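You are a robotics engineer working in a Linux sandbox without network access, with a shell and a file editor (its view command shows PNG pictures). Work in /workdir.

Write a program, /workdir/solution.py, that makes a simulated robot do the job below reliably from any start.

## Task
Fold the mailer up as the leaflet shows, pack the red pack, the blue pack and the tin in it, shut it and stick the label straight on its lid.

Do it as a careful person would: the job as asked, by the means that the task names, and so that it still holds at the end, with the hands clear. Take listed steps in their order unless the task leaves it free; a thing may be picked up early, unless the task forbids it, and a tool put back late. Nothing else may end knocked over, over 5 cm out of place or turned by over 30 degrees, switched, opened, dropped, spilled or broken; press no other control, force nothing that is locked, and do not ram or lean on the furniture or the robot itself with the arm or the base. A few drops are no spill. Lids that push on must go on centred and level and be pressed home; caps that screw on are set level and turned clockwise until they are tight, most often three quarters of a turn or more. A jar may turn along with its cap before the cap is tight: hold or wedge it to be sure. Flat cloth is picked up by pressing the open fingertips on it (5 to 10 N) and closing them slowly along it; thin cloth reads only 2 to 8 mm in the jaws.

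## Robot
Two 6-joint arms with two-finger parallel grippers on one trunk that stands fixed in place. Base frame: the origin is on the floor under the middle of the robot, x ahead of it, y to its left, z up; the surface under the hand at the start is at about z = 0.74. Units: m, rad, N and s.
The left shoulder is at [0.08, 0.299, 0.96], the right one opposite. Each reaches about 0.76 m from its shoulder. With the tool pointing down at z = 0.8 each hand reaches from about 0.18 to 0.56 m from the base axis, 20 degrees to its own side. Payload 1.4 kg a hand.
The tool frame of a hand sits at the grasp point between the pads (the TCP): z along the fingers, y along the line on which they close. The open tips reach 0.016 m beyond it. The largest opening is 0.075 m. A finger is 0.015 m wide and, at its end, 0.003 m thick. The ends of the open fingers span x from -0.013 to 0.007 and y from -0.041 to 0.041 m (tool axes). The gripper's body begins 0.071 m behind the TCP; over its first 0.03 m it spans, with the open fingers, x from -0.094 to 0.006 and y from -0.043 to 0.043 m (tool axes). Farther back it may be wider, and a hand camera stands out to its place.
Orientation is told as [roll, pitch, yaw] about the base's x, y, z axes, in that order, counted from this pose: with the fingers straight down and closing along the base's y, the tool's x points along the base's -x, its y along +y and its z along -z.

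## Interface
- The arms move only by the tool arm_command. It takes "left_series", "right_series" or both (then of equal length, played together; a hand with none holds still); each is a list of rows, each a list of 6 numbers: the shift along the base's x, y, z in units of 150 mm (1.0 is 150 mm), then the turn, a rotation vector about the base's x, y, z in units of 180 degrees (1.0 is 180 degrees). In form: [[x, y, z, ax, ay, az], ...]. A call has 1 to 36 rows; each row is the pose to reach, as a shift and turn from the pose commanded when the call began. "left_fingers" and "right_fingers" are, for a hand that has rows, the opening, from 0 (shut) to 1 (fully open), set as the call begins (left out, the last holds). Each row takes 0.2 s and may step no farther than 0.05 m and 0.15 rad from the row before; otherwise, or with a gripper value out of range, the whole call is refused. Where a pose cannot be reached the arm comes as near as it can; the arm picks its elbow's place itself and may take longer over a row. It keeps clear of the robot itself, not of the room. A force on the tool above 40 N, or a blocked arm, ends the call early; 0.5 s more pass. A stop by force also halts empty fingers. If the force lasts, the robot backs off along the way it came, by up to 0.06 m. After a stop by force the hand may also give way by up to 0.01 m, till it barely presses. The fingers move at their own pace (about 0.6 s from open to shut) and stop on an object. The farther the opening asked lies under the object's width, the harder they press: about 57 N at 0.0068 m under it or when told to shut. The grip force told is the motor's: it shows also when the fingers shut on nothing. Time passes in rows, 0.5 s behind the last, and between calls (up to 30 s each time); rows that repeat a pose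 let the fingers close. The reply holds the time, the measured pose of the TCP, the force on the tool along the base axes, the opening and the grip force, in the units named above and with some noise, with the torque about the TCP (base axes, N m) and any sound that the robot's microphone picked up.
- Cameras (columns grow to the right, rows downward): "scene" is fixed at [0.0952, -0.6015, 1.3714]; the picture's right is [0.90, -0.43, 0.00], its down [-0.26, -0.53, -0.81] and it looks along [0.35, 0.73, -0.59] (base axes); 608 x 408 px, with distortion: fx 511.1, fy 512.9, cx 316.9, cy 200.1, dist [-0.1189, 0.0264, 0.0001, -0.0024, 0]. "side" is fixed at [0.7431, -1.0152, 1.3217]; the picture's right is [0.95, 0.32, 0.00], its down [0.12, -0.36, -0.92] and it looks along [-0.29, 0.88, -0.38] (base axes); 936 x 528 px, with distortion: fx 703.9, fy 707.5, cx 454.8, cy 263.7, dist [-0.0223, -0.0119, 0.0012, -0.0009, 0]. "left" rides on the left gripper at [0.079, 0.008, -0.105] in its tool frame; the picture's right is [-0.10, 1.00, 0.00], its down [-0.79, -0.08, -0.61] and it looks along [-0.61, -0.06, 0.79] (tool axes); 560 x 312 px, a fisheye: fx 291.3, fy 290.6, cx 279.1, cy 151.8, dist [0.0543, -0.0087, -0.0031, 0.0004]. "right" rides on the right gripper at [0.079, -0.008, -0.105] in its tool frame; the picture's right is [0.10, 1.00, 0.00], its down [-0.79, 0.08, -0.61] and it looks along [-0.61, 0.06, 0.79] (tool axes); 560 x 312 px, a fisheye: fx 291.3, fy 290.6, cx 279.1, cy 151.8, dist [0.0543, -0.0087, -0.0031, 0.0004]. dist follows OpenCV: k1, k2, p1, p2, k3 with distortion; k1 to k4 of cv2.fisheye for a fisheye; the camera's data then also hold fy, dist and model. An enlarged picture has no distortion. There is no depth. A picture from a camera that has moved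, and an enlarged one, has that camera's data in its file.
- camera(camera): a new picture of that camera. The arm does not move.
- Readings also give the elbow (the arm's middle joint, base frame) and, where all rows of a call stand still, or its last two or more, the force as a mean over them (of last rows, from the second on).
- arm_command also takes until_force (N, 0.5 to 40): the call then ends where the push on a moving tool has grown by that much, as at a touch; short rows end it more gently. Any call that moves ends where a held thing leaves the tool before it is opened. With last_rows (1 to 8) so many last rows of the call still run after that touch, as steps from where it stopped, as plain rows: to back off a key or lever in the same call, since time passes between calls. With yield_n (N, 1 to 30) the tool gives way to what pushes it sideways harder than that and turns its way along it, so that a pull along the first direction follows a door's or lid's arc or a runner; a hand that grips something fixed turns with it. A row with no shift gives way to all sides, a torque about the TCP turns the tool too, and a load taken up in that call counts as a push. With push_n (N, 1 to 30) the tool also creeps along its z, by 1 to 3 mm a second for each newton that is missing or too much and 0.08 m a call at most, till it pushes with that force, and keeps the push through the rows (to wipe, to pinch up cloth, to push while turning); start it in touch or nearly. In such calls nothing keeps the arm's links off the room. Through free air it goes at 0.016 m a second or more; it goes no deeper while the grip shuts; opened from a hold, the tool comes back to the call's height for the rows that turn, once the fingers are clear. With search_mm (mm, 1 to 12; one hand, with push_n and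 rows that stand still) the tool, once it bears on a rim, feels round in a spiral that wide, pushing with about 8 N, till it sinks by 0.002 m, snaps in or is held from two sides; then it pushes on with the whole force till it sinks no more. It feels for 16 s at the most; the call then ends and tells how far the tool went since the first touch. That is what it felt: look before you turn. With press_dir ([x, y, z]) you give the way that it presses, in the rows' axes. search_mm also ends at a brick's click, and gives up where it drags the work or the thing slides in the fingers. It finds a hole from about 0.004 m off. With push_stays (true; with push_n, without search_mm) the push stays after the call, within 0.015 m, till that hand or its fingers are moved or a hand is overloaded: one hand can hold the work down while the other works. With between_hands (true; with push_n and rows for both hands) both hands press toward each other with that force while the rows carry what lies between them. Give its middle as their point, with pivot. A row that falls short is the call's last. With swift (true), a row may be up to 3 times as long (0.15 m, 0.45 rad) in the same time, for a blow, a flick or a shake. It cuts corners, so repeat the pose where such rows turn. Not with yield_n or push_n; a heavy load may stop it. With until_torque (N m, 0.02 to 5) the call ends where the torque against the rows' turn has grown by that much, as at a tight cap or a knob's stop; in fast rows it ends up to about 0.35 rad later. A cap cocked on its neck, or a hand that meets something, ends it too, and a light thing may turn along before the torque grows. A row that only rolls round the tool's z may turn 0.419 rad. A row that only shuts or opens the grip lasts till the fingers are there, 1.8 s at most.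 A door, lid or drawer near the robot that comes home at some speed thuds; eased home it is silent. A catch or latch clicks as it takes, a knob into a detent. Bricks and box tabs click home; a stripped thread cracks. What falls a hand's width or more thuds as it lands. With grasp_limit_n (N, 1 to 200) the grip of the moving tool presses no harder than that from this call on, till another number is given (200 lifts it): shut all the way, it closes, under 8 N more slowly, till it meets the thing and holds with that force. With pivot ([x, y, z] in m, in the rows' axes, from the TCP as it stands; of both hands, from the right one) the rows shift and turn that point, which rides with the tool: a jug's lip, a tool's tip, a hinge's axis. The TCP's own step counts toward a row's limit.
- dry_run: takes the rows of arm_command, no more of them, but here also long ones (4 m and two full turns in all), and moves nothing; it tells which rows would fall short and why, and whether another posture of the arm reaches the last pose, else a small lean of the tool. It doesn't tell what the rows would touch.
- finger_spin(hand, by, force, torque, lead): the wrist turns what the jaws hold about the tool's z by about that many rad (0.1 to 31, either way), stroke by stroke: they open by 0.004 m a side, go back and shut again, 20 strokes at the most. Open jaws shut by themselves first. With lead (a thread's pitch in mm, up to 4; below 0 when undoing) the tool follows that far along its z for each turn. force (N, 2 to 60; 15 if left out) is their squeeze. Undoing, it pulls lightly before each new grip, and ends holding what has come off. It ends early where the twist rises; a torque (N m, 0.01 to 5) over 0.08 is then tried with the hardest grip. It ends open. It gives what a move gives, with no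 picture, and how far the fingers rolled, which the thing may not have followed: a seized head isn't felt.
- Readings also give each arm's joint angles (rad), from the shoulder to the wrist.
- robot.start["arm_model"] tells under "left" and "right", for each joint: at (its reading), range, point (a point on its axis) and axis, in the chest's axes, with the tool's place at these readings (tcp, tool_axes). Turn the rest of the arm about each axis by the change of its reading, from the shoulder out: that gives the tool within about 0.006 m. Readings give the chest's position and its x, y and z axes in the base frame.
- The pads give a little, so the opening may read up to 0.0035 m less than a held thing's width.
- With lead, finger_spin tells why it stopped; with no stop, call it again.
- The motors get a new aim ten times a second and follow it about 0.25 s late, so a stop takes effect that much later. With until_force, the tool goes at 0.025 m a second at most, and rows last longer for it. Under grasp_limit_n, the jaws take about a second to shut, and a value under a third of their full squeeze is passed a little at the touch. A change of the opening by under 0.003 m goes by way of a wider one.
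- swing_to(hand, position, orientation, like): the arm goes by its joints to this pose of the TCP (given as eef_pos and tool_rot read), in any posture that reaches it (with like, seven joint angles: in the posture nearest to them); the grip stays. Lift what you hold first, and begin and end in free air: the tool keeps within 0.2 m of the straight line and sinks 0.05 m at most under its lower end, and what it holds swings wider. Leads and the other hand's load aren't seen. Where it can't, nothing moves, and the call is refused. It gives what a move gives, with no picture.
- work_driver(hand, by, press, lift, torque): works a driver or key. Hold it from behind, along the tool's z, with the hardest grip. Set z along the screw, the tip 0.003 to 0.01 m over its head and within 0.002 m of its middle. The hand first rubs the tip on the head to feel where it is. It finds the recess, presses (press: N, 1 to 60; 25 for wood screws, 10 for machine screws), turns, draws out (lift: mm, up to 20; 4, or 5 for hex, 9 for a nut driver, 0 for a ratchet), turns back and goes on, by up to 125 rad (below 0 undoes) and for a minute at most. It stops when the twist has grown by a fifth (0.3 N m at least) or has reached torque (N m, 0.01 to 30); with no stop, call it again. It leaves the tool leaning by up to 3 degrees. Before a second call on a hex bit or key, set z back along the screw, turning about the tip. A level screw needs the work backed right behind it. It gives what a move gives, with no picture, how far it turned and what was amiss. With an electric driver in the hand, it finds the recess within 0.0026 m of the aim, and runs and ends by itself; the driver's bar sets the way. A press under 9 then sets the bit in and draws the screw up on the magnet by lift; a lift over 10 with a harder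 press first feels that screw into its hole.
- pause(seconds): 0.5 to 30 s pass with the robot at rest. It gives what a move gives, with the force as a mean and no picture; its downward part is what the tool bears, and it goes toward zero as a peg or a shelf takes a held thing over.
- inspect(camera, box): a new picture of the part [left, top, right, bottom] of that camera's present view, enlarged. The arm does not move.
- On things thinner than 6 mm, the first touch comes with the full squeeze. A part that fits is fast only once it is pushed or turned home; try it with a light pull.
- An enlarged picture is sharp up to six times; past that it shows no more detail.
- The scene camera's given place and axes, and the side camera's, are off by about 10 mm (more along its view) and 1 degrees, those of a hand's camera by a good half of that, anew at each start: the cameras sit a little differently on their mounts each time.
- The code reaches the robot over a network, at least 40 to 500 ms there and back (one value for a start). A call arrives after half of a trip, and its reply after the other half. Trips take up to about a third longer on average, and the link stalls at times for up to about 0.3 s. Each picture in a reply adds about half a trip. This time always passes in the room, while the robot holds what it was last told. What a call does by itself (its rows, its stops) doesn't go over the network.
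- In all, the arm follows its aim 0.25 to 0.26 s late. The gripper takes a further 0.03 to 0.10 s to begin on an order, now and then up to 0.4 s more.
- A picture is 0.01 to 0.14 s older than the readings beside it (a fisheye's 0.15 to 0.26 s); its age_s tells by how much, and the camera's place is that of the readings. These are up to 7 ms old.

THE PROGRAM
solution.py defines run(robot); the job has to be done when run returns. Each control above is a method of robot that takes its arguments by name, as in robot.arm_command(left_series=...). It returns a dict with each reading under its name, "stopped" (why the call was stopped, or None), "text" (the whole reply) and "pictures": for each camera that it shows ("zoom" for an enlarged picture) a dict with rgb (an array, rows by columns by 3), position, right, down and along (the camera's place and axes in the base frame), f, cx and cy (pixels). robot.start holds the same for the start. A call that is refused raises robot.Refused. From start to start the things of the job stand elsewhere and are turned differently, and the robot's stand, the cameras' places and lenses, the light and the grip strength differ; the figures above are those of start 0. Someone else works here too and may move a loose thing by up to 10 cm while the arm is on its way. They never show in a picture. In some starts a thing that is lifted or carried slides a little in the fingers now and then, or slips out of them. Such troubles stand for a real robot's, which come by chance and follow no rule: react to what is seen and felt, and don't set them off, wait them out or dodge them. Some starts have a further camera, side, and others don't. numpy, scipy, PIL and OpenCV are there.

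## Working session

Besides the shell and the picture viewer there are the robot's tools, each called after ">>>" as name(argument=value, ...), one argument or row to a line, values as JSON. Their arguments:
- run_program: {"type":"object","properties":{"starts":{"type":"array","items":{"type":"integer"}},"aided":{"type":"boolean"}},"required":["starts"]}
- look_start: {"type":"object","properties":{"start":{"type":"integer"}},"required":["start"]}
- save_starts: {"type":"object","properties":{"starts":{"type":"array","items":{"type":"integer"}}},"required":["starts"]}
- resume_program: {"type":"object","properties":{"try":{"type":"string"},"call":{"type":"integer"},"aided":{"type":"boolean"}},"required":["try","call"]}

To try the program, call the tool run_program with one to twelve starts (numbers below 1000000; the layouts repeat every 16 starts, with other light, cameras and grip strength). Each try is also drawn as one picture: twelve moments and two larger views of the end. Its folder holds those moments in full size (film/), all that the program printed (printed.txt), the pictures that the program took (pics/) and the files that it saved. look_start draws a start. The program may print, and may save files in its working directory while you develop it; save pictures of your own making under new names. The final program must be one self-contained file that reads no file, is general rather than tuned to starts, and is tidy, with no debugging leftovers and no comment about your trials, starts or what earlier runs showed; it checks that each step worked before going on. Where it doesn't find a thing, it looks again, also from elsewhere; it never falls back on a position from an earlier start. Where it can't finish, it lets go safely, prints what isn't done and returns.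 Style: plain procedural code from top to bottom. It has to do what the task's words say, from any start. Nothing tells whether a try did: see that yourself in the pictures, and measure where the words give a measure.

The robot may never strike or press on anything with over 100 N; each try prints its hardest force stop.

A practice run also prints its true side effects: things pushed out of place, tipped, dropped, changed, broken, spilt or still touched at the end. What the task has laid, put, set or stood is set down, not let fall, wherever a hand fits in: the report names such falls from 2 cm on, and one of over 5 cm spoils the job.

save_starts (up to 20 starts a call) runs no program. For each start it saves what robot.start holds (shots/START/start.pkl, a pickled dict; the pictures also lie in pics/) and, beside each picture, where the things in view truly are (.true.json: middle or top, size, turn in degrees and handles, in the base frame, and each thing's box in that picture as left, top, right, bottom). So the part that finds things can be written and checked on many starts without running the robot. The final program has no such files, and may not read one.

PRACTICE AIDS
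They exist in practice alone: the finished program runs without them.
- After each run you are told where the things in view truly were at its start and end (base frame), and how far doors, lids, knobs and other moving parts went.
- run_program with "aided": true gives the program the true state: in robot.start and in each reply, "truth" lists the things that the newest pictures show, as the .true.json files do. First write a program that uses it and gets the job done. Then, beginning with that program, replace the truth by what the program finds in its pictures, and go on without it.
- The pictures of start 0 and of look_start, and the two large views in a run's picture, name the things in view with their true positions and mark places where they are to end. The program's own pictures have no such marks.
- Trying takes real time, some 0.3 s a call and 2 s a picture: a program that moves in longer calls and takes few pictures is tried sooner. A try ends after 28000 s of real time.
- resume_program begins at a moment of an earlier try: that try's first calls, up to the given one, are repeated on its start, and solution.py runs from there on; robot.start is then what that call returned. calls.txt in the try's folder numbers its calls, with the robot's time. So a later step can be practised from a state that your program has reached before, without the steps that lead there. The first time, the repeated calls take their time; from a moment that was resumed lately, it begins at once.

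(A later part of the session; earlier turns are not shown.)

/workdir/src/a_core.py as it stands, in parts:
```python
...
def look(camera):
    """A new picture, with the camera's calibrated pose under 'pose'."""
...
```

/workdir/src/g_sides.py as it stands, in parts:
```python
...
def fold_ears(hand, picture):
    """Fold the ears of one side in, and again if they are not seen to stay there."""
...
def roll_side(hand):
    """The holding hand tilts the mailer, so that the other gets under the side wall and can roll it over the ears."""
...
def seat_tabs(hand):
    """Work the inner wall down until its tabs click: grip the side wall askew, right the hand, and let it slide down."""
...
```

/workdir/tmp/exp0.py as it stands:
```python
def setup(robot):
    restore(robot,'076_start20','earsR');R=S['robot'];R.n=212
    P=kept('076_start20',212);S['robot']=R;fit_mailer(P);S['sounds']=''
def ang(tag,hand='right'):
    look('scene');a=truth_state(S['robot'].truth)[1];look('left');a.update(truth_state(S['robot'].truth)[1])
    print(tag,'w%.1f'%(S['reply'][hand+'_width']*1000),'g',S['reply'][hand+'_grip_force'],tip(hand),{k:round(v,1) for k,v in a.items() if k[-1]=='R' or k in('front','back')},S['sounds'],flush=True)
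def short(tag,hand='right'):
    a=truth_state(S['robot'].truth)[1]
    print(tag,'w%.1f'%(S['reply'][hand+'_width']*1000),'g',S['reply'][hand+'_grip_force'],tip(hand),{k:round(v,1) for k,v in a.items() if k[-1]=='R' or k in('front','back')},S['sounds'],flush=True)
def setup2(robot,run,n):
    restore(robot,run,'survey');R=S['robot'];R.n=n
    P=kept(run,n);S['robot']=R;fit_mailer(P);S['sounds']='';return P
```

```bash
cd /workdir && cat > tmp/exp.py <<'EOF'
exec(open('/workdir/tmp/exp0.py').read())
def experiment(robot):
    P=setup2(robot,'085_start22',187);hand='right'
    look('scene');short('start')
    fold_ears(hand,P[0]);short('ears')
    roll_side(hand);short('rolled')
    seat_tabs(hand);ang('seated')
EOF
./devsol
```

```text
(no output)
```

>>> resume_program(
  try="085_start22",
  call=187,
  aided=true,
)

```text
start 22: the program ran to its end; ended at 452 s after 28 calls; force stops 0; side effects: mailer front is still touched; picture: runs/087_start22/film.png
truly, at the start (base frame, m): mailer middle [0.294, 0.041, 0.741], turned -55.0 degrees; red pack middle [0.397, 0.419, 0.751], turned -160.0 degrees; mailer inside top [0.297, 0.043, 0.743], turned -55.0 degrees; blue pack middle [0.29, 0.331, 0.751], turned -40.0 degrees; tin middle [0.496, 0.39, 0.75], turned 23.0 degrees; label middle [0.25, -0.307, 0.815], turned -77.0 degrees; mailer front wall middle [0.224, -0.007, 0.741], turned to 0.0 degrees (shut 90.0, open 0.0); mailer right front ear middle [0.291, -0.103, 0.741], turned to -0.0 degrees (shut 90.0, open 0.0); mailer right outer wall middle [0.365, -0.062, 0.741], turned to -0.0 degrees (shut 90.0, open 0.0); mailer back wall middle [0.365, 0.09, 0.741], turned to -0.0 degrees (shut 90.0, open 0.0); mailer left front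 ear middle [0.158, 0.09, 0.741], turned to -0.0 degrees (shut 90.0, open 0.0); mailer left outer wall middle [0.223, 0.144, 0.741], turned to -0.0 degrees (shut 90.0, open 0.0); mailer right wall top middle [0.383, -0.089, 0.741], turned to 0.0 degrees (shut 90.0, open 0.0); mailer right back ear middle [0.43, -0.008, 0.741], turned to 0.0 degrees (shut 90.0, open 0.0); mailer left wall top middle [0.205, 0.17, 0.741], turned to 0.0 degrees (shut 90.0, open 0.0); mailer left back ear middle [0.297, 0.185, 0.741], turned to 0.0 degrees (shut 90.0, open 0.0)
truly, at the end (base frame, m): mailer middle [0.367, 0.124, 0.742], turned -84.0 degrees; red pack middle [0.397, 0.419, 0.751], turned -160.0 degrees; mailer inside top [0.371, 0.125, 0.743], turned -84.0 degrees; blue pack middle [0.559, 0.313, 0.751], turned -1.0 degrees; tin middle [0.496, 0.39, 0.75], turned 23.0 degrees; label middle [0.25, -0.307, 0.815], turned -77.0 degrees; mailer right wall top middle [0.377, 0.032, 0.8], turned to 83.9 degrees (shut 90.0, open 0.0); mailer front wall middle [0.311, 0.118, 0.77], turned to 90.6 degrees (shut 90.0, open 0.0); mailer right front ear middle [0.346, 0.029, 0.769], turned to 89.5 degrees (shut 90.0, open 0.0); mailer left front ear middle [0.298, 0.235, 0.769], turned to -2.3 degrees (shut 90.0, open 0.0); mailer right inner wall middle [0.377, 0.036, 0.772], turned to 95.4 degrees (shut 90.0, open 0.0); mailer right outer wall middle [0.377, 0.029, 0.771], turned to 89.5 degrees (shut 90.0, open 0.0); mailer right back ear middle [0.41, 0.036, 0.771], turned to 89.5 degrees (shut 90.0, open 0.0); mailer left outer wall middle [0.354, 0.249, 0.742], turned to 0.8 degrees (shut 90.0, open 0.0); mailer right lid wing middle [0.441, 0.026, 0.855], turned to 1.4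 degrees (shut 90.0, open 0.0); mailer left wall top middle [0.35, 0.281, 0.742], turned to 1.3 degrees (shut 90.0, open 0.0)
truly, parts that move: mailer front wall turns from 90 (shut) to 0 (open) degrees: 0 at the start, 0 to 91 on the way, 90.6 at the end; mailer right front ear turns from 90 (shut) to 0 (open) degrees: -0 at the start, -1.3 to 161.6 on the way, 89.5 at the end; mailer right outer wall turns from 90 (shut) to 0 (open) degrees: -0 at the start, -0.7 to 90.5 on the way, 89.5 at the end; mailer back wall turns from 90 (shut) to 0 (open) degrees: -0 at the start, -0 to 88.4 on the way, 86 at the end; mailer left front ear turns from 90 (shut) to 0 (open) degrees: -0 at the start, -2.4 to -0 on the way, -2.3 at the end; mailer left outer wall turns from 90 (shut) to 0 (open) degrees: -0 at the start, -0 to 2.5 on the way, 0.8 at the end; mailer right wall top turns from 90 (shut) to 0 (open) degrees: 0 at the start, 0 to 98 on the way, 83.9 at the end; mailer right back ear turns from 90 (shut) to 0 (open) degrees: 0 at the start, -3.1 to 160.8 on the way, 89.5 at the end
                                                                                                                                                                                                                                                                                                                                                                                                                                                                                                                                                                                                                                                                                                                                                                                                                                                                                                                                                                                                                                                                                                                                                                                                                                                                                                                                             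                                                                                                                                                                                                                                                                                                                                                                                                                                                                                                                                                                                                                                                                                                                                                                                                                                                                                                                                                                                                                                                                                                                                                                                                                                                     .
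```

```bash
cd /workdir && ./log 60
```

```text
start w74.9 g 0.0 r at [49 -212.5 197.3] aim [50 -213 199] F [-2 -1 -1] {front:90.1 back:77.7 wing R:0.0} 
 ear r at [44.4 -64.8 20.2] aim [40 -62 20] F [-1 -2 1] box d(-2 -7 -0.6) {front:90 back:76 feL:-2 feR:-1 beR:161}
 ear r at [-40.3 -62.7 18.6] aim [-38 -62 20] F [1 1 2] box d(-2 -7 -0.3) {front:90 back:75 feL:-2 top L:1 feR:162 beR:90}
OBS 200 nudge err [0.3 3.3 0 ] 0.97 backEL=-3/-2 back=87/86 backER=92/nan frontEL=-1/-2 front=90/90 frontER=92/91
 ear seen beR 0.4 0.15
 ear seen feR 0.43 0.21
ears w75.0 g 0.1 r at [27.6 -211.1 198.7] aim [29 -212 199] F [0 -1 -0] {front:89.9 back:85.9 feR:90.8 wing R:1.5} 
 before wedge r at [-9.2 -206.5 4.1] aim [-10 -200 8] F [-0 -3 1] box d(-3 -1 -0.0) {outer R:7 top R:4 inner R:4}
 wedged r at [-12.9 -115 94.8] aim [-10 -120 93] F [-1 -2 -0] box d(-2 -1 0.6) {outer R:73 top R:8 inner R:6}
 roll r at [-13.9 -83 53.1] aim [-10 -93 53] F [-2 0 3] box d(-2 -2 0.3) {outer R:89 top R:71 inner R:13 back:85}
 roll r at [-14.1 -75.2 45.9] aim [-10 -86 40] F [-3 -4 6] box d(-2 -2 0.3) {back:88 inner R:16}
 roll r at [-9.8 -81.2 20.6] aim [-10 -86 19] F [-2 -1 2] box d(-2 -3 0.3) {back:88 outer R:89 top R:98 inner R:52}
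rolled w31.7 g 0.9 r at [-9.8 -81.2 20.6] aim [-10 -86 19] F [-2 -1 2] {front:90.7 back:87.8 feR:90.6 beR:90.0 outer R:88.8 top R:98.0 inner R:52.3 wing R:1.4} 
 righted 9.3 7.4 box d(-2 -3 0.3) {back:86 top R:70 inner R:110}
 [call 210] {heard:click click}
 pinched 9.3 7.5 r at [-9.8 -91.1 4.5] aim [-10 -92 14] F [1 0 15] box d(-2 -3 0.3) {back:86 inner R:96}
seated w30.2 g 0.1 r at [-39.8 -93.7 67.1] aim [-38 -92 70] F [3 2 -1] {front:90.6 feR:89.5 beR:89.5 outer R:89.5 top R:83.9 inner R:95.4 wing R:1.4 back:np.float64(86.0)} click click
08:27
```

```bash
cd /workdir && ./devsol 4
```

```text
(no output)
```

>>> run_program(
  starts=[19,25,27],
  aided=true,
)

```text
start 19: the program ran to its end; ended at 868 s after 528 calls; force stops 0; side effects: none; picture: runs/088_start19/film.png
truly, at the start (base frame, m): mailer middle [0.284, 0.048, 0.741], turned -107.0 degrees; red pack middle [0.525, 0.297, 0.751], turned -146.0 degrees; mailer inside top [0.288, 0.047, 0.743], turned -107.0 degrees; blue pack middle [0.39, 0.408, 0.751], turned -52.0 degrees; tin middle [0.271, 0.391, 0.75], turned 87.0 degrees; label middle [0.232, -0.31, 0.815], turned -75.0 degrees; mailer right outer wall middle [0.249, -0.072, 0.741], turned to -0.0 degrees (shut 90.0, open 0.0); mailer back wall middle [0.367, 0.023, 0.741], turned to -0.0 degrees (shut 90.0, open 0.0); mailer front wall middle [0.203, 0.072, 0.741], turned to 0.0 degrees (shut 90.0, open 0.0); mailer right back ear middle [0.331, -0.089, 0.741], turned to 0.0 degrees (shut 90.0, open 0.0); mailer right wall top middle [0.239, -0.103, 0.741], turned to 0.0 degrees (shut 90.0, open 0.0); mailer right front ear middle [0.17, -0.041, 0.741], turned to -0.0 degrees (shut 90.0, open 0.0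); mailer right inner wall middle [0.23, -0.133, 0.741], turned to 0.0 degrees (shut 90.0, open 0.0); mailer lid middle [0.447, -0.001, 0.741], turned to -0.0 degrees (shut 90.0, open 0.0); mailer right lid wing middle [0.417, -0.102, 0.741], turned to 0.0 degrees (shut 90.0, open 0.0); mailer left outer wall middle [0.32, 0.167, 0.741], turned to -0.0 degrees (shut 90.0, open 0.0)
truly, at the end (base frame, m): mailer middle [0.359, -0.018, 0.741], turned -85.0 degrees; red pack middle [0.373, -0.068, 0.754], turned -178.0 degrees; mailer inside top [0.363, -0.018, 0.743], turned -85.0 degrees; blue pack middle [0.366, 0.044, 0.754], turned 0.0 degrees; tin middle [0.367, -0.013, 0.753], turned -1.0 degrees; label middle [0.371, -0.034, 0.814], turned -83.0 degrees; mailer left wall top middle [0.352, 0.074, 0.8], turned to 82.0 degrees (shut 90.0, open 0.0); mailer right wall top middle [0.366, -0.111, 0.8], turned to 82.6 degrees (shut 90.0, open 0.0); mailer left lid wing middle [0.348, 0.065, 0.794], turned to 91.2 degrees (shut 90.0, open 0.0); mailer right lid wing middle [0.361, -0.102, 0.794], turned to 93.1 degrees (shut 90.0, open 0.0); mailer left outer wall middle [0.351, 0.077, 0.771], turned to 89.6 degrees (shut 90.0, open 0.0); mailer left inner wall middle [0.352, 0.07, 0.772], turned to 97.2 degrees (shut 90.0, open 0.0); mailer left front ear middle [0.32, 0.071, 0.769], turned to 89.5 degrees (shut 90.0, open 0.0); mailer right back ear middle [0.397, -0.108, 0.769], turned to 89.5 degrees (shut 90.0, open 0.0); mailer right outer wall middle [0.367, -0.114, 0.771], turned to 89.6 degrees (shut 90.0, open 0.0); mailer right inner wall middle [0.366, -0.107, 0.772], turned to 96.6 degrees (shut 90.0, open 0.0)
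truly, parts that move: mailer right outer wall turns from 90 (shut) to 0 (open) degrees: -0 at the start, -0.1 to 90.5 on the way, 89.6 at the end; mailer back wall turns from 90 (shut) to 0 (open) degrees: -0 at the start, -0.4 to 145.6 on the way, 91.3 at the end; mailer front wall turns from 90 (shut) to 0 (open) degrees: 0 at the start, -0.1 to 142.2 on the way, 89.3 at the end; mailer right back ear turns from 90 (shut) to 0 (open) degrees: 0 at the start, -16.3 to 163.6 on the way, 89.5 at the end; mailer right wall top turns from 90 (shut) to 0 (open) degrees: 0 at the start, -0.2 to 97.7 on the way, 82.6 at the end; mailer right front ear turns from 90 (shut) to 0 (open) degrees: -0 at the start, -14.6 to 161.4 on the way, 89.5 at the end; mailer right inner wall turns from 90 (shut) to 0 (open) degrees: 0 at the start, -0.1 to 110.1 on the way, 96.6 at the end; mailer lid turns from 90 (shut) to 0 (open) degrees: -0 at the start, -3.7 to 73.6 on the way, 72.7 at the end
                                                                                                                                                                                                                                                                                                                                                                                                                                                                                                                                                                                                                                                                                                                                                                                                                                                                                                                                                                                                                                                                                                                                                                                                                                                                                                                                                                                                                                                             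                                                                                                                                                                                                                                                                                                                                                                                                                                                                                                                                                                                                                                                                                                                                                                                                                                                                                                                                                                                                                                                                                                                                     .

start 25: the program ran to its end; ended at 940 s after 493 calls; force stops 1, the hardest at 40 N; side effects: none; picture: runs/088_start25/film.png
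truly, at the start (base frame, m): mailer middle [0.472, 0.045, 0.741], turned 138.0 degrees; red pack middle [0.471, 0.291, 0.751], turned -143.0 degrees; mailer inside top [0.469, 0.042, 0.743], turned 138.0 degrees; blue pack middle [0.687, 0.133, 0.751], turned 175.0 degrees; tin middle [0.612, 0.272, 0.75], turned -129.0 degrees; label middle [0.682, -0.321, 0.815], turned -52.0 degrees; mailer lid middle [0.359, -0.081, 0.741], turned to -0.0 degrees (shut 90.0, open 0.0); mailer tuck flap middle [0.305, -0.141, 0.741], turned to -0.0 degrees (shut 90.0, open 0.0); mailer right lid wing middle [0.279, -0.011, 0.741], turned to 0.0 degrees (shut 90.0, open 0.0); mailer back wall middle [0.415, -0.019, 0.741], turned to -0.0 degrees (shut 90.0, open 0.0); mailer right inner wall middle [0.331, 0.171, 0.741], turned to 0.0 degrees (shut 90.0, open 0.0); mailer left lid wing middle [0.437, -0.153, 0.741], turned to 0.0 degrees (shut 90.0, open 0.0); mailer right wall top middle [0.355, 0.15, 0.741], turned to 0.0 degrees (shut 90.0, open 0.0); mailer right back ear middle [0.328, 0.06, 0.741], turned to 0.0 degrees (shut 90.0, open 0.0); mailer right outer wall middle [0.379, 0.128, 0.741], turned to -0.0 degrees (shut 90.0, open 0.0); mailer left back ear middle [0.503, -0.096, 0.741], turned to 0.0 degrees (shut 90.0, open 0.0)
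truly, at the end (base frame, m): mailer middle [0.404, -0.009, 0.741], turned -79.0 degrees; red pack middle [0.423, -0.055, 0.754], turned -172.0 degrees; mailer inside top [0.408, -0.008, 0.743], turned -79.0 degrees; blue pack middle [0.408, 0.04, 0.754], turned -168.0 degrees; tin middle [0.418, -0.007, 0.753], turned -118.0 degrees; label middle [0.418, -0.021, 0.799], turned -78.0 degrees; mailer left wall top middle [0.387, 0.082, 0.8], turned to 82.9 degrees (shut 90.0, open 0.0); mailer left outer wall middle [0.386, 0.085, 0.771], turned to 89.6 degrees (shut 90.0, open 0.0); mailer left lid wing middle [0.389, 0.073, 0.776], turned to 93.1 degrees (shut 90.0, open 0.0); mailer left inner wall middle [0.388, 0.078, 0.772], turned to 96.4 degrees (shut 90.0, open 0.0); mailer left front ear middle [0.355, 0.076, 0.77], turned to 89.5 degrees (shut 90.0, open 0.0); mailer left back ear middle [0.417, 0.088, 0.769], turned to 89.5 degrees (shut 90.0, open 0.0); mailer lid middle [0.405, -0.009, 0.797], turned to 91.1 degrees (shut 90.0, open 0.0); mailer front wall middle [0.348, -0.02, 0.77], turned to 89.0 degrees (shut 90.0, open 0.0); mailer tuck flap middle [0.351, -0.019, 0.769], turned to 88.5 degrees (shut 90.0, open 0.0); mailer back wall middle [0.459, 0.002, 0.771], turned to 91.3 degrees (shut 90.0, open 0.0)
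truly, parts that move: mailer lid turns from 90 (shut) to 0 (open) degrees: -0 at the start, -0 to 91.1 on the way, 91.1 at the end; mailer tuck flap turns from 90 (shut) to 0 (open) degrees: -0 at the start, -2.1 to 124.3 on the way, 88.5 at the end; mailer right lid wing turns from 90 (shut) to 0 (open) degrees: 0 at the start, 0 to 164 on the way, 93.4 at the end; mailer back wall turns from 90 (shut) to 0 (open) degrees: -0 at the start, -0.4 to 145.3 on the way, 91.3 at the end; mailer right inner wall turns from 90 (shut) to 0 (open) degrees: 0 at the start, 0 to 110.5 on the way, 100.4 at the end; mailer left lid wing turns from 90 (shut) to 0 (open) degrees: 0 at the start, 0 to 163.1 on the way, 93.1 at the end; mailer right wall top turns from 90 (shut) to 0 (open) degrees: 0 at the start, 0 to 80.3 on the way, 78.8 at the end; mailer right back ear turns from 90 (shut) to 0 (open) degrees: 0 at the start, -21.9 to 150.1 on the way, 89.5 at the end
                                                                                                                                                                                                                                                                                                                                                                                                                                                                                                                                                                                                                                                                                                                                                                                                                                                                                                                                                                                                                                                                                                                                                                                                                                                                                                                                                                                                                                                                                  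                                                                                                                                                                                                                                                                                                                                                                                                                                                                                                                                                                                                                                                                                                                                                                                                                                                                                                                                                                                                                                                                                                                .

start 27: the program ran to its end; ended at 960 s after 509 calls; force stops 0; side effects: none; picture: runs/088_start27/film.png
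truly, at the start (base frame, m): mailer middle [0.467, 0.008, 0.741], turned -26.0 degrees; red pack middle [0.327, 0.259, 0.751], turned 151.0 degrees; mailer inside top [0.468, 0.011, 0.743], turned -26.0 degrees; blue pack middle [0.402, 0.386, 0.751], turned -127.0 degrees; tin middle [0.622, 0.399, 0.75], turned 32.0 degrees; label middle [0.32, -0.168, 0.815], turned -119.0 degrees; mailer left front ear middle [0.324, -0.017, 0.741], turned to -0.0 degrees (shut 90.0, open 0.0); label feeder middle [0.354, -0.187, 0.777], turned -119.0 degrees; mailer left wall top middle [0.325, 0.076, 0.741], turned to 0.0 degrees (shut 90.0, open 0.0); mailer left outer wall middle [0.354, 0.062, 0.741], turned to -0.0 degrees (shut 90.0, open 0.0); mailer left inner wall middle [0.297, 0.09, 0.741], turned to 0.0 degrees (shut 90.0, open 0.0); mailer front wall middle [0.429, -0.069, 0.741], turned to 0.0 degrees (shut 90.0, open 0.0); mailer left back ear middle [0.398, 0.135, 0.741], turned to 0.0 degrees (shut 90.0, open 0.0); mailer left lid wing middle [0.446, 0.207, 0.741], turned to 0.0 degrees (shut 90.0, open 0.0); mailer lid middle [0.541, 0.16, 0.741], turned to -0.0 degrees (shut 90.0, open 0.0); mailer right front ear middle [0.535, -0.119, 0.741], turned to -0.0 degrees (shut 90.0, open 0.0)
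truly, at the end (base frame, m): mailer middle [0.419, 0.078, 0.741], turned -75.0 degrees; red pack middle [0.441, 0.036, 0.754], turned -168.0 degrees; mailer inside top [0.423, 0.079, 0.743], turned -75.0 degrees; blue pack middle [0.402, 0.13, 0.754], turned -156.0 degrees; tin middle [0.429, 0.086, 0.753], turned 52.0 degrees; label middle [0.43, 0.066, 0.799], turned -75.0 degrees; mailer left wall top middle [0.395, 0.167, 0.8], turned to 83.9 degrees (shut 90.0, open 0.0); mailer left outer wall middle [0.394, 0.171, 0.771], turned to 89.5 degrees (shut 90.0, open 0.0); mailer left lid wing middle [0.397, 0.159, 0.776], turned to 90.5 degrees (shut 90.0, open 0.0); mailer left inner wall middle [0.396, 0.164, 0.772], turned to 95.4 degrees (shut 90.0, open 0.0); mailer left front ear middle [0.363, 0.159, 0.77], turned to 89.5 degrees (shut 90.0, open 0.0); mailer left back ear middle [0.425, 0.175, 0.769], turned to 89.5 degrees (shut 90.0, open 0.0); mailer lid middle [0.419, 0.078, 0.797], turned to 91.1 degrees (shut 90.0, open 0.0); label feeder middle [0.354, -0.187, 0.777], turned -119.0 degrees; red cord tip middle [0.377, -0.414, 0.746], turned -90.0 degrees; mailer tuck flap middle [0.367, 0.064, 0.769], turned to 88.4 degrees (shut 90.0, open 0.0)
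truly, parts that move: mailer left front ear turns from 90 (shut) to 0 (open) degrees: -0 at the start, -10.1 to 159.5 on the way, 89.5 at the end; mailer left wall top turns from 90 (shut) to 0 (open) degrees: 0 at the start, -1.2 to 96.3 on the way, 83.9 at the end; mailer left outer wall turns from 90 (shut) to 0 (open) degrees: -0 at the start, -4.7 to 90.5 on the way, 89.5 at the end; mailer left inner wall turns from 90 (shut) to 0 (open) degrees: 0 at the start, 0 to 110.2 on the way, 95.4 at the end; mailer front wall turns from 90 (shut) to 0 (open) degrees: 0 at the start, 0 to 140.8 on the way, 87.2 at the end; mailer left back ear turns from 90 (shut) to 0 (open) degrees: 0 at the start, -21.4 to 161.5 on the way, 89.5 at the end; mailer left lid wing turns from 90 (shut) to 0 (open) degrees: 0 at the start, 0 to 163.4 on the way, 90.5 at the end; mailer lid turns from 90 (shut) to 0 (open) degrees: -0 at the start, -4.1 to 91.1 on the way, 91.1 at the end
                                                                                                                                                                                                                                                                                                                                                                                                                                                                                                                                                                                                                                                                                                                                                                                                                                                                                                                                                                                                                                                                                                                                                                                                                                                                                                                                                                                                                                                                        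                                                                                                                                                                                                                                                                                                                                                                                                                                                                                                                                                                                                                                                                                                                                                                                                                                                                                                                                                                                                                                                                                                                          .
```

```bash
cd /workdir && ./brief 088
```

```text
== 088_start19
[207 205] [184 185] [227 223] [233 232] [171 172] [192 193] [162 161] [201 199] [256 258] [177 182] [143 142] [184 184] [157 157] [172 172] ;<survey 53 81s>
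gauge [4.29 -2.31 -0.81]; seen label [2.2 2.2 -0.2];edge 0.18000000000000002 foot 0.6300000000000006; wall 0.4890000000000001 0.28500757;<find_wares 62 91s>
 round left 35 [28.75 4.46 -17.45] [33 7.5 6 ];o76[-0 0.2 -0 ] 0.97;o90[0.2 1.5 0.2] 0.97; back left 15 [33 7 1] [33 7 1] [33 7 6] [39 7 -6];o134[-0.7 0.8 0.6] 0.97;<raise_wall_back 134 224s>
 front left 19 [39 7 -7] [39 7 12] [39 7 12] [39 7 12];o171[-0.4 1.5 -0.2] 0.96;<raise_wall_front 171 301s>
 side left 19 [39 7 12] [39 10 0];o180[0.9 3.1 -0.5] 0.95;o192[0.6 3.5 -0.3] 0.96; ear seen beR 0.23 0.12; ear seen feR 0.21 0.1;<earsR 192 349s>
 righted 8.8 25.1 box d(-5 7 1.5) {back:86 top R:70 inner R:110}; [call 202] LEFT; [call 203] LEFT; [call 204] {heard:click click};o218[-0.1 1.7 0.2] 0.97;<close_side_right 218 390s>
 side right 19 [39 10 0] [39 7 6];o226[0.6 2.9 0.5] 0.96;OBS 236 feerr [-0.7 1.2 0.4] 0.95 backEL=92/nan back=87/85 frontEL=92/90; ear seen beL 0.11 0.16; ear seen feL 0.17 0.09;OBS 243 beerr [-0.2 2 0.3] 0.95 backEL=92/nan back=87/85 frontEL=92/90; ear seen beL 0.13 0.12; ear seen feL 0.18 0.1;<earsL 243 449s>
 righted 9.5 3.6 box d(-2 0 0.9) {top L:70 inner L:110 back:88}; [call 253] {heard:click click};o265[0.7 2.1 0.2] 0.98;<close_side_left 265 483s>
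 seen red [1.3 -2 -0.9]; roomiest left -24; seen blue [-3.1 -0.6 -0 ]; aside blue [0.51 0.4 ]; seen blue [-1.2 2.2 0.3]; seen tin [-1.6 1.9 0.8];o347[0.8 2.6 -0.3] 0.95;<pack_all 347 610s>
 wing right 20 [39 8 5] [39 8 5];o356[-0.3 1.7 0.6] 0.96;o364[-0.5 1.5 0.7] 0.95;<fold_wing_left 364 646s>
 roomiest wing right -12;o372[0.3 0.7 0.4] 0.94; wing left 10 [39 8 6] [39 -3 12];o382[1.8 2.5 0 ] 0.95;o390[1.5 2.5 -1 ] 0.96;<fold_wing_right 390 693s>
o401[1.9 2.4 -0.1] 0.93;<creased 401 714s>
 pressed l at [-40.9 -15.8 78.3] aim [-55 -9 59] F [-2 4 17] box d(-3 3 0.9) {front:90 lid:74 tuck:102 wing L:91  wing R:93 back:91};o434[1.3 2.8 0.1] 0.97;Trouble:the lid sprang open; at tuck call 434 l at [-8.9 177 198 ] aim [-9 174 199] F [0 -1 1] r at [17.9 -178.5 199 ] aim [18 -179 198] F [1 -0 -0];o439[1.2 2.9 -0 ] 0.99; pressed l at [-38.7 -17.3 78.2] aim [-55 -9 59] F [-1 4 16] box d(-3 2 1.2) {front:89 lid:74 tuck:102 wing L:91  wing R:93 back:91};o466[0.5 2.6 0 ] 0.98;<shut_lid 466 801s>
 label contrast 90.412415; seen label [0.5 -0.5 -1.2]; roomiest label right -12; [call 472] {right hand out of reach approached as far as the arm can:"row 17 (row 17:the arm would meet the robots body; short by 0.004 m a; [call 474] {right hand out of reach approached as far as the arm can:"row 1 (row 1:the arm would meet the robots body; short by 0.008 m and; [call 476] {right hand out of reach approached as far as the arm can:"row 1 (row 1:the arm would meet the robots body; short by 0.009 m and; [call 478] {right hand out of reach approached as far as the arm can:"row 1 (row 1:the arm would meet the robots body; short by 0.009 m and;<stick_label 495 851s>
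o500[0.4 2.3 -0.3] 0.81; on lid [8.69 -20.6 5 ] 28.992035;Trouble:the label is not seen on the lid; at press call 500 l at [-20.5 173.8 199.1] aim [-20 173 199] F [0 -0 -1] r at [55.9 -173.7 199 ] aim [57 -173 198] F [-1 -1 -1];o505[0.4 2.5 -0.3] 0.81;o509[0.2 2.5 -0.4] 0.81; on lid [7.73 -4.5 5 ] 29.726318;Trouble:the label is not seen on the lid; at press call 509 l at [-20.2 174 199.5] aim [-21 174 199] F [0 0 -1] r at [56.4 -173.7 199.4] aim [56 -174 199] F [-0 0 -1];o514[0.5 2.3 -0.3] 0.81;o518[0.5 2.4 -0.3] 0.81; on lid [6.99 -0.45 5 ] 28.431715;Trouble:the label is not seen on the lid; at press call 518 l at [-19.9 174.1 199.8] aim [-20 174 200] F [-0 0 -0] r at [56.3 -173.5 199.6] aim [56 -174 199] F [0 0 -0];o523[0.3 2.3 -0.3] 0.81;o527[0.4 2.3 -0.4] 0.81; on lid [10.55 8.35 -12 ] 28.673956;Trouble:the label is not seen on the lid; at press call 527 l at [-19.9 174.4 200.9] aim [-20 174 200] F [0 -0 -1] r at [56.5 -173.3 200.1] aim [57 -173 200] F [-0 -0 -1]; tight:back first l/red=3 aside l/room=1 crease r/room=2 retuck l/pedestal=-9 label r/pedestal=-10 label r/room=1 label r/feeder=-9;08:54;
== 088_start25
[166 165] [143 145] [193 192] [187 188] [188 188] [177 176] [197 197] [191 191] [179 181] [153 153] [199 199] [179 179] [213 213] [173 173] ;<survey 53 93s>
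gauge [-6.85 -3.98 1.08]; seen label [-3 6.6 -1.1];edge 0.3450000000000002 foot 0.8600000000000008; wall 0.45000000000000007 0.39604828;<find_wares 58 100s>
 round right 17 [47.36 5.28 -130.92] [39 -10 -6];o72[0.1 1.2 0.2] 0.98;o86[0.4 1.6 -0.3] 0.98;o100[-0.1 0.7 -0.4] 0.98;o114[0.4 0.9 -0.3] 0.98; back right 15 [39 -9 -10] [41 -10 0] [41 -10 0] [41 -10 0]; pressed r at [-26.8 -46.5 45 ] aim [-25 -45 42] F [-0 -1 10]l at [24.9 113.5 29.6] aim [31 122 22] F [-1 1 8] box d(-23 -8 -2.7) z744 tilt ;o157[0.4 0.8 -0.3] 0.98;<raise_wall_back 157 288s>
 front left 17 [41 -9 0] [41 0 6] [41 0 0] [43 0 0]; [call 182] {left hand out of reach approached as far as the arm can:"row 1 (row 1:the arm cant take that pose from this posture; short by 0;o196[1 2.2 -0.1] 0.98;<raise_wall_front 196 374s>
 side left 12 [42 -1 4] [43 0 6];o205[2.1 3.3 -1 ] 0.99;o217[0.9 3.4 -0.2] 0.99; ear seen beR 0.33 0.13; ear seen feR 0.3 0.13;<earsR 217 425s>
 righted 9.2 5.5 box d(-5 -4 -0.5) {top R:70 inner R:110 back:84}; [call 227] {heard:click click};o239[1.3 0.7 -0.2] 0.99;<close_side_right 239 463s>
 side right 20 [43 -1 3] [43 -1 3];o248[1.8 2.4 -0.6] 0.98;OBS 258 feerr [0.9 1.2 0.1] 0.98 back=88/84 backEL=92/nan frontEL=92/90; ear seen beL 0.38 0.2; ear seen feL 0.45 0.18;<earsL 258 506s>
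 righted 10.0 26.9 box d(-4 -10 -0.8) {top L:70 inner L:108 back:87}; righted 9.2 54.2 box d(-4 -6 -1.0) {top L:71 inner L:109 back:87}; [call 272] LEFT; [call 273] {heard:click click};o287[2.2 1.3 -0.1] 0.99;<close_side_left 287 555s>
 seen red [0.5 0 0.8]; seen red [0.5 0.6 0.1]; seen blue [0.4 1.8 -0.7]; seen tin [-2 -2.4 -1.1];o355[2 1.6 -0.9] 0.96;<pack_all 355 674s>
 wing right 20 [43 0 2] [43 0 2];o364[1.9 2.1 -0.4] 0.94;o372[1.8 0.9 -0.5] 0.95;<fold_wing_left 372 711s>
 roomiest wing right -2;o380[0.9 0.4 -0.5] 0.96; wing left 2 [43 -1 2] [41 0 12];o389[1.6 0.1 -0.6] 0.95;o397[2 1.8 -0.1] 0.96;<fold_wing_right 397 759s>
o408[3.1 1.8 0.2] 0.97;<creased 408 782s>
 [call 426] LEFT; pressed l at [-49.3 -9.3 56.5] aim [-55 -9 59] F [1 -0 6] box d(-6 -8 -1.3) {front:89 lid:91 tuck:88 wing L:93 top R:79 inner R:100 wing R:;o441[1.5 1.3 -0.6] 0.98;<shut_lid 441 835s>
 label contrast 74.460304; seen label [-3 0.2 -2.1]; roomiest label right -2;<stick_label 465 884s>
o470[2.1 1 -0.8] 0.81; on lid [7.84 -1.62 4 ] 48.09828; [call 473] {stopped:stopped in row 21 (left hand):the force on the tool passed its limit at 40 N (the readings are from after the stop); th;Trouble:stopped in row 21 (left hand):the force on the tool passed its limit at 40 N (the readings are from after the stop); the commanded p; at press call 473 l at [2.2 -14.6 59.8] aim [2 -15 60] F [-0 -0 0] r at [-175.1 -301.1 218.9] aim [-175 -301 219] F [-1 -1 -0];o484[1.4 1.4 -0.5] 0.81;o488[1.4 1.3 -0.6] 0.81; on lid [7.45 1.56 -1 ] 50.81734;<press_label 493 939s>
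The mailer is foldeded shut and labelled.; tight:round r/partner=-0 label r/room=0 label r/feeder=-5;08:54;
== 088_start27
[146 148] [185 185] [230 230] [239 238] [205 205] [168 169] [202 203] [252 252] [207 208] [214 213] [138 26] [214 215] [222 221] [233 233] [;<survey 53 87s>
gauge [-4.78 4.22 -0.56]; seen label [0.1 -1.1 3.6];edge 0.23500000000000007 foot 0.7350000000000005; wall 0.4890000000000001 0.35575363;<find_wares 58 94s>
 round left -75 [46.11 0.55 63.44] [39 12.5 6 ]; seen red [-2.2 0.6 -0.3]; aside red [0.54 0.41]; seen blue [-0.6 1.8 -0.3]; aside blue [0.43 0.4 ];o93[1.7 0 0.1] 0.98;o107[1.5 -0.2 -0.1] 0.98; back left 4 [39 12 10] [39 12 6] [39 17 12] [43 12 6]; seen blue [-1.7 -0.1 0.4]; aside blue [0.64 0.29];o157[1.9 0.7 -0.4] 0.99;<raise_wall_back 157 281s>
 front left -11 [43 12 4] [45 12 24] [43 20 6] [43 22 6];o193[3 -0.1 -0.6] 0.98;<raise_wall_front 193 362s>
 side left 19 [43 22 7] [41 22 0];o201[3.2 2 -0.6] 0.99;o213[2 2.2 -0.8] 0.99; ear seen beR 0.21 0.14; ear seen feR 0.26 0.16;<earsR 213 413s>
 [call 221] LEFT; [call 222] LEFT; righted 15.4 35.1 box d(-1 4 1.6) {back:85 inner R:77};Trouble:the right hand cannot reach [0.4 0.14 0.77]; at side roll call 224 l at [-59.5 46 24.3] aim [-58 41 27] F [1 6 10] r at [-7.7 -87.1 37.8] aim [-10 -93 25] F [2 2 4];o237[2.8 0.2 -0.1] 0.98; side left 20 [41 23 0] [41 23 0];o246[3 0.8 -0 ] 0.99;o252[3.1 0.8 -0.3] 0.99;<earsR 252 478s>
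 [call 263] LEFT; righted 9.2 5.9 box d(1 1 1.0) {back:84 top R:69 inner R:111}; [call 265] {heard:click click};o279[2.8 1.4 -0.3] 0.98;<close_side_right 279 525s>
 side right 16 [41 23 0] [45 10 24]; [call 280] {right hand out of reach approached as far as the arm can:row 11 (row 11:the arm would meet the other arm; short by 0.017 m and ; [call 282] {right hand out of reach approached as far as the arm can:row 1 (row 1:the arm would meet the other arm; short by 0.02 m and 0.0; [call 284] {right hand out of reach approached as far as the arm can:row 1 (row 1:the arm would meet the other arm; short by 0.006 m and 0.;o290[2.6 0.8 0.4] 0.98;OBS 300 feerr [2.5 2 0.3] 0.98 backEL=92/nan back=86/84 frontEL=92/nan; ear seen beL 0.25 0.11; ear seen feL 0.29 0.15;<earsL 300 575s>
 righted 9.2 8.7 box d(1 -3 0.3) {top L:70 inner L:110 back:86}; [call 310] {heard:click click}; [call 318] {right hand out of reach approached as far as the arm can:row 6 (row 6:joint 4 at its end (1 is at the shoulder); short by 0.013;o322[3.3 0.3 0.2] 0.98;<close_side_left 322 612s>
 roomiest left -1; roomiest left -1; seen red [-1.8 -0.3 -0.5]; seen blue [0.1 0.2 -0.1]; seen tin [-0.9 -0.2 0.6];o389[2 0.9 -0.3] 0.95;<pack_all 389 728s>
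 wing right 19 [45 10 23] [45 10 6];o398[-0.3 -1.2 -0.7] 0.94;o406[0.2 -0.6 0.2] 0.95;<fold_wing_left 406 766s>
 roomiest wing right -3;o414[1.3 0.7 0.3] 0.94; wing left 10 [46 10 12] [41 7 12];o424[1.8 1.2 -0.1] 0.96;o432[1.5 2.6 -0.4] 0.96;<fold_wing_right 432 816s>
o443[1.1 -0.2 -0.4] 0.96;<creased 443 838s>
 [call 459] LEFT; pressed l at [-50 -10.6 56.8] aim [-55 -9 59] F [1 1 7] box d(2 1 2.0) {front:87 lid:91 tuck:88  wing R:95 back:91};o477[1.1 1 -0.3] 0.98;<shut_lid 477 891s>
 label contrast 106.34081; seen label [1.4 0.8 -0.4]; roomiest label right -3;<stick_label 499 934s>
o504[2.3 -0.1 -0.2] 0.81; on lid [5.81 -1.49 2 ] 64.5928;<press_label 509 959s>
The mailer is foldeded shut and labelled.; tight:round r/feeder=-7 back first r/feeder=5 front first l/red=5 front second r/feeder=-9 front second l/red pack=5 take r/partner=-17 tak;08:54;
```

```bash
cd /workdir && grep -h "MARK" runs/088_start*/printed.txt | awk '{printf "%s %s %s; ", $2,$5,$6} END{print ""}'; ls -la --time-style=full-iso tmp/live | cut -c30-; grep -n "packed\|slid\|held\|aside" runs/088_start*/printed.txt | cut -c1-260; cat src/e_wares.py src/h_pack.py
```

```text
survey t=81.4 real=101; find_wares t=91.5 real=115; raise_wall_back t=224.5 real=368; raise_wall_front t=301.2 real=469; earsR t=349.9 real=541; close_side_right t=390.0 real=597; earsL t=449.6 real=693; close_side_left t=483.3 real=756; pack_all t=610.9 real=918; fold_wing_left t=646.1 real=984; fold_wing_right t=693.5 real=1069; creased t=714.0 real=1111; shut_lid t=801.1 real=1242; stick_label t=851.6 real=1322; survey t=93.6 real=113; find_wares t=100.9 real=121; raise_wall_back t=288.8 real=434; raise_wall_front t=374.6 real=536; earsR t=425.3 real=608; close_side_right t=463.4 real=665; earsL t=506.6 real=740; close_side_left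 t=555.5 real=837; pack_all t=674.5 real=977; fold_wing_left t=711.9 real=1048; fold_wing_right t=759.7 real=1132; creased t=782.9 real=1175; shut_lid t=835.4 real=1260; stick_label t=884.7 real=1333; press_label t=939.6 real=1398; survey t=87.2 real=109; find_wares t=94.3 real=117; raise_wall_back t=281.5 real=427; raise_wall_front t=362.4 real=522; earsR t=413.1 real=593; earsR t=478.7 real=689; close_side_right t=525.1 real=767; earsL t=575.1 real=857; close_side_left t=612.6 real=915; pack_all t=728.6 real=1061; fold_wing_left t=766.3 real=1133; fold_wing_right t=816.8 real=1224; creased t=838.3 real=1271; shut_lid t=891.0 real=1352; stick_label t=934.0 real=1423; press_label t=959.5 real=1451; 

 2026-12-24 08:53:28.431727160 +0000 .
 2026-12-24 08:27:54.578896554 +0000 ..
 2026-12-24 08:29:17.174892845 +0000 13371088_start27.done
 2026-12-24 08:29:18.141064303 +0000 13380088_start19.done
 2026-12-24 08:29:18.922892766 +0000 13389088_start25.fill
runs/088_start19/printed.txt:53:   [call 202] {'stopped': 'stopped in row 2 (right hand): the held thing left the tool; the commanded pose is now the measured one'}
runs/088_start19/printed.txt:54:   [call 203] {'stopped': 'stopped in row 4 (right hand): the held thing left the tool; the commanded pose is now the measured one'}
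runs/088_start19/printed.txt:84:   packed [('red pack', array([  7., -53.,  13.]), 1, 0), ('blue pack', array([ 44., 325.,  10.]), -58, 0), ('tin', array([-76., 323.,   9.]), 81, 0)]
runs/088_start19/printed.txt:87:   aside blue pack [0.51 0.4 ]
runs/088_start19/printed.txt:91:   packed [('red pack', array([  5., -48.,  13.]), -1, 0), ('blue pack', array([ 6., 53., 13.]), -1, 0), ('tin', array([-76., 323.,   9.]), 81, 0)]
runs/088_start19/printed.txt:94:   packed [('red pack', array([  5., -54.,  13.]), 0, 0), ('blue pack', array([ 7., 63., 13.]), -4, 0), ('tin', array([ 3.,  5., 12.]), -4, 0)]
runs/088_start19/printed.txt:96:   packed [('red pack', array([  6., -54.,  13.]), -1, 0), ('blue pack', array([10., 63., 13.]), -5, 0), ('tin', array([ 5.,  6., 12.]), -5, 0)]
runs/088_start19/printed.txt:98:   packed [('red pack', array([  7., -52.,  13.]), -1, 0), ('blue pack', array([10., 61., 13.]), -4, 0), ('tin', array([ 6.,  4., 12.]), -5, 0)]
runs/088_start19/printed.txt:100:   packed [('red pack', array([ 10., -52.,  13.]), -1, 0), ('blue pack', array([11., 59., 13.]), -3, 0), ('tin', array([ 8.,  2., 12.]), -4, 0)]
runs/088_start19/printed.txt:183:  tight: back first l/red pack=3 aside l/room=1 crease r/room=2 retuck l/pedestal=-9 label r/pedestal=-10 label r/room=1 label r/feeder=-9
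runs/088_start25/printed.txt:83:   [call 272] {'stopped': 'stopped in row 1 (left hand): the held thing left the tool; the commanded pose is now the measured one'}
runs/088_start25/printed.txt:91:   packed [('red pack', array([  6., -51.,  13.]), -2, 0), ('blue pack', array([266., 140.,  10.]), -7, 0), ('tin', array([193., 280.,   9.]), 49, 0)]
runs/088_start25/printed.txt:94:   packed [('red pack', array([  5., -48.,  13.]), -2, 0), ('blue pack', array([ 9., 55., 13.]), -2, 0), ('tin', array([193., 280.,   9.]), 49, 0)]
runs/088_start25/printed.txt:97:   packed [('red pack', array([ 12., -61.,  13.]), -2, 0), ('blue pack', array([13., 49., 13.]), -1, 0), ('tin', array([14., -7., 12.]), 51, 0)]
runs/088_start25/printed.txt:99:   packed [('red pack', array([ 12., -56.,  13.]), -2, 0), ('blue pack', array([13., 45., 13.]), 1, 0), ('tin', array([14., -3., 12.]), 51, 0)]
runs/088_start25/printed.txt:101:   packed [('red pack', array([ 12., -53.,  13.]), -3, 0), ('blue pack', array([13., 45., 13.]), 1, 0), ('tin', array([14., -3., 12.]), 51, 0)]
runs/088_start25/printed.txt:103:   packed [('red pack', array([  9., -50.,  13.]), -4, 0), ('blue pack', array([11., 46., 13.]), 1, 0), ('tin', array([11., -2., 12.]), 51, 0)]
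runs/088_start25/printed.txt:132:   [call 426] {'stopped': 'stopped in row 3 (left hand): the held thing left the tool; the commanded pose is now the measured one'}
runs/088_start25/printed.txt:154:The mailer is folded, packed, shut and labelled.
runs/088_start27/printed.txt:10:   aside red pack [0.54 0.41]
runs/088_start27/printed.txt:13:   aside blue pack [0.43 0.4 ]
runs/088_start27/printed.txt:25:   aside blue pack [0.64 0.29]
runs/088_start27/printed.txt:60:   [call 221] {'stopped': 'stopped in row 3 (right hand): the held thing left the tool; the commanded pose is now the measured one'}
runs/088_start27/printed.txt:61:   [call 222] {'stopped': 'stopped in row 1 (right hand): the held thing left the tool; the commanded pose is now the measured one'}
runs/088_start27/printed.txt:80:   [call 263] {'stopped': 'stopped in row 3 (right hand): the held thing left the tool; the commanded pose is now the measured one'}
runs/088_start27/printed.txt:113:   packed [('red pack', array([  7., -49.,  13.]), -3, 0), ('blue pack', array([249., 103.,  10.]), -24, 0), ('tin', array([274., 206.,   9.]), 8, 0)]
runs/088_start27/printed.txt:116:   packed [('red pack', array([  6., -48.,  13.]), -3, 0), ('blue pack', array([ 8., 56., 13.]), -2, 0), ('tin', array([274., 206.,   9.]), 8, 0)]
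runs/088_start27/printed.txt:119:   packed [('red pack', array([ 11., -57.,  13.]), -3, 0), ('blue pack', array([11., 50., 13.]), -3, 0), ('tin', array([13., -4., 12.]), 32, 0)]
runs/088_start27/printed.txt:121:   packed [('red pack', array([ 10., -52.,  13.]), -4, 0), ('blue pack', array([11., 49., 13.]), -2, 0), ('tin', array([12.,  0., 12.]), 32, 0)]
runs/088_start27/printed.txt:123:   packed [('red pack', array([ 10., -48.,  13.]), -4, 0), ('blue pack', array([11., 49., 13.]), -2, 0), ('tin', array([12.,  0., 12.]), 32, 0)]
runs/088_start27/printed.txt:125:   packed [('red pack', array([  9., -47.,  13.]), -4, 0), ('blue pack', array([ 9., 49., 13.]), -1, 0), ('tin', array([10.,  0., 12.]), 33, 0)]
runs/088_start27/printed.txt:149:   [call 459] {'stopped': 'stopped in row 2 (left hand): the held thing left the tool; the commanded pose is now the measured one'}
runs/088_start27/printed.txt:167:The mailer is folded, packed, shut and labelled.
# ---------------------------------------------------------------- picking and placing

def grasp_on(name, lean, along=0):
    """A fingertip pose in a ware's frame."""
    return tipped(pose(DOWN, [along * (name != 'tin'), 0, 0.0115 - SIZES[name][2] / 2]), lean)


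def best_grasp(name, styles):
    """Of the styles (lean, shift from the middle): the turn of the ware's frame, the grasp, and the room for it."""
    def path_of(option):
        return [raised(S['things'][name][0] @ option[0] @ option[1], z) for z in (0, 0.05)]
    turns = [pose(rz(yaw), [0, 0, 0]) for yaw in ((0, -30, 30, -60, 60, -90, 90) if name == 'tin' else (0, 180))]
    option = roomiest('left', [(spin, grasp_on(name, *style)) for style in styles for spin in turns], path_of, 0.07)
    return *option, spare_room('left', path_of(option), 0.07)


def locate(name):
    """See just where a ware lies, as the hand comes near it."""
    keep_still()
    picture, before = look('left'), heading(S['things'][name][0])
    keep('locate ' + name, [picture])  #DEV
    place = spot_ware(name, [picture])
    place = search('left', name, lambda pictures: spot_ware(name, pictures)) if place is None else fit_ware(name, picture, place)
    set_ware(name, pose(rz(before + wrap(heading(place) - before, 180)), place[:3, 3]))
    judge_thing(name)  #DEV


def holds(name):
    return abs(S['reply']['left_width'] - SIZES[name][1]) < 0.006


def pick(name, styles):
    """Pick a ware up with the left hand, and return the grasp."""
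    for _ in range(6):
        spin, grasp, _ = best_grasp(name, styles)
        go('left', drawn_back(S['things'][name][0] @ spin @ grasp, 0.05), 0.07)
        locate(name)
        T = S['things'][name][0] @ spin @ grasp
        change = between(aimed('left'), drawn_back(T, 0.05))
        if np.linalg.norm(change[:3]) > 0.025 or abs(change[5]) > 0.4:
            continue
        move({'left': [raised(T, 0.025), T]}, speed=0.07)
        settle(['left'], 0.002, 1)
        fingers({'left': 0}, grasp_limit_n=30)
        move({'left': [raised(T, 0.04)]})
        if holds(name):
            S['left']['load'] = np.c_[app(shift(TIP) @ inv(grasp), [[x, 0, 0.01] for x in (-0.022, 0.022)]), [0.025] * 2]
            S['picked'] = name, T, S['things'].pop(name)[0]
            return grasp
        fingers({'left': 0.07}, grasp_limit_n=200)
    raise Trouble(f'the {name} could not be picked up')


def set_down(name, T, place, gap):
    """Lower the held ware until it bears, and open the jaws by a gap."""
    if holds(name):
        move({'left': [raised(T, -0.001)]}, speed=0.05)
    tell('  set down %.1f ' % (1000 * S['reply']['left_width']) + tip('left'), [])  #DEV
    held = holds(name)
    fingers({'left': SIZES[name][1] + gap}, grasp_limit_n=200)
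    S['left']['load'] = np.zeros((0, 4))
    set_ware(name, place if held else S['picked'][2])
    if not held:
        raise Trouble(f'the {name} slipped out of the fingers')


def put_aside(name, sweeps):
    step('aside')  #DEV
    grasp = pick(name, [(lean, 0) for lean in (25, 35, 10, 42, -5)])
    place = free_place(name, grasp, sweeps)[0]
    print('   aside', name, place[:2, 3])  #DEV
    go('left', raised(place @ grasp, 0.035))
    set_down(name, place @ grasp, place, 0.015)
    move({'left': [raised(place @ grasp, 0.035)]})
# ---------------------------------------------------------------- packing

BERTHS = {'red pack': (7, -53), 'blue pack': (7, 53), 'tin': (8, 0)}


def berth(name):
    """A ware's pose as it is set down; the packs tip inward, so that the outer finger clears the side wall."""
    u, v = BERTHS[name]
    return S['box'] @ pose(rx(10 * np.sign(v)), [u / 1000, v / 1000, HALF + 0.0035 * (v != 0) + SIZES[name][2] / 2])


def pack_work():
    return {'left': [berth(name) @ grasp_on(name, 42) for name in WARES] + [gather_path(s)[2] for s in (1, -1)]}


def is_inside(name, pictures):
    place = spot_ware(name, pictures, 0.15)
    return place is not None and (np.abs(app(inv(S['box']), place[:3, 3])[:2]) < [0.055, 0.087]).all()


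def pack(name):
    step('pack')  #DEV
    styles = [(35, -0.006), (42, -0.004)] + [(25, -0.016)] * (name != 'tin')
    if best_grasp(name, styles)[2] < -0.003:
        put_aside(name, [])
    T = berth(name) @ pick(name, styles)
    go('left', shift(way('left', -0.018, 0, 0.076)) @ T)
    for aside in (0, 0.005, -0.01, 0.015, -0.02):
        T = shift(way('left', 0, aside, 0)) @ T
        move({'left': [raised(T, 0.03)]})
        settle(['left'])
        move({'left': [raised(T, 0.007)]}, speed=0.05)
        if lag('left')[2] < 0.008:
            break
    settle(['left'], 0.002, 2)
    set_down(name, T, berth(name), 0.004)
    del S['things'][name]
    S['packed'].add(name)
    move({'left': [T, shift(way('left', -0.015, -0.012 * np.sign(BERTHS[name][1]), 0.07)) @ T]})
    judge_packed()  #DEV


def gather_path(s):
    """The shut fingers reach down between a side wall and a pack, and push the pack clear of the wing's way."""
    return [(at('left', 11, s * v, w, 0, -40, -20 * s), way('left', 0, -s * force, 0))
            for v, w, force in ((70, 65, 0), (84, 32, 0), (84.5, 20, 0), (74.5, 20, 0.6), (74.5, 20, 0.6), (79, 24, 0), (70, 65, 0))]


def gather():
    step('gather')  #DEV
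    for s in (1, -1):
        path = gather_path(s)
        go('left', path[0][0], 0)
        move({'left': path[1:2]})
        settle(['left'], 0.002, 1)
        move({'left': path[2:5]}, speed=0.03)
        tell('  gathered ' + tip('left'), []);judge_packed()  #DEV
        move({'left': path[5:]})


def pack_all():
    if not has_room(pack_work()):
        bring('right', pack_work())
        leave_front()
        observe()
    for name in set(WARES) & set(S['things']):
        if (np.abs(app(inv(S['box']), S['things'][name][0][:3, 3])[:2]) < [0.055, 0.087]).all():
            del S['things'][name]
            S['packed'].add(name)
    park('right')
    for name in BERTHS:
        if name not in S['packed']:
            pack(name)
    gather()
    pictures = observe()
    judge_packed()  #DEV
    for name in WARES:
        if not is_inside(name, pictures):
            S['packed'].remove(name)
            set_ware(name, search('left', name, lambda pictures: spot_ware(name, pictures, 0.15)))
    if len(S['packed']) < len(WARES):
        raise Trouble('not all wares are seen in the mailer')
```

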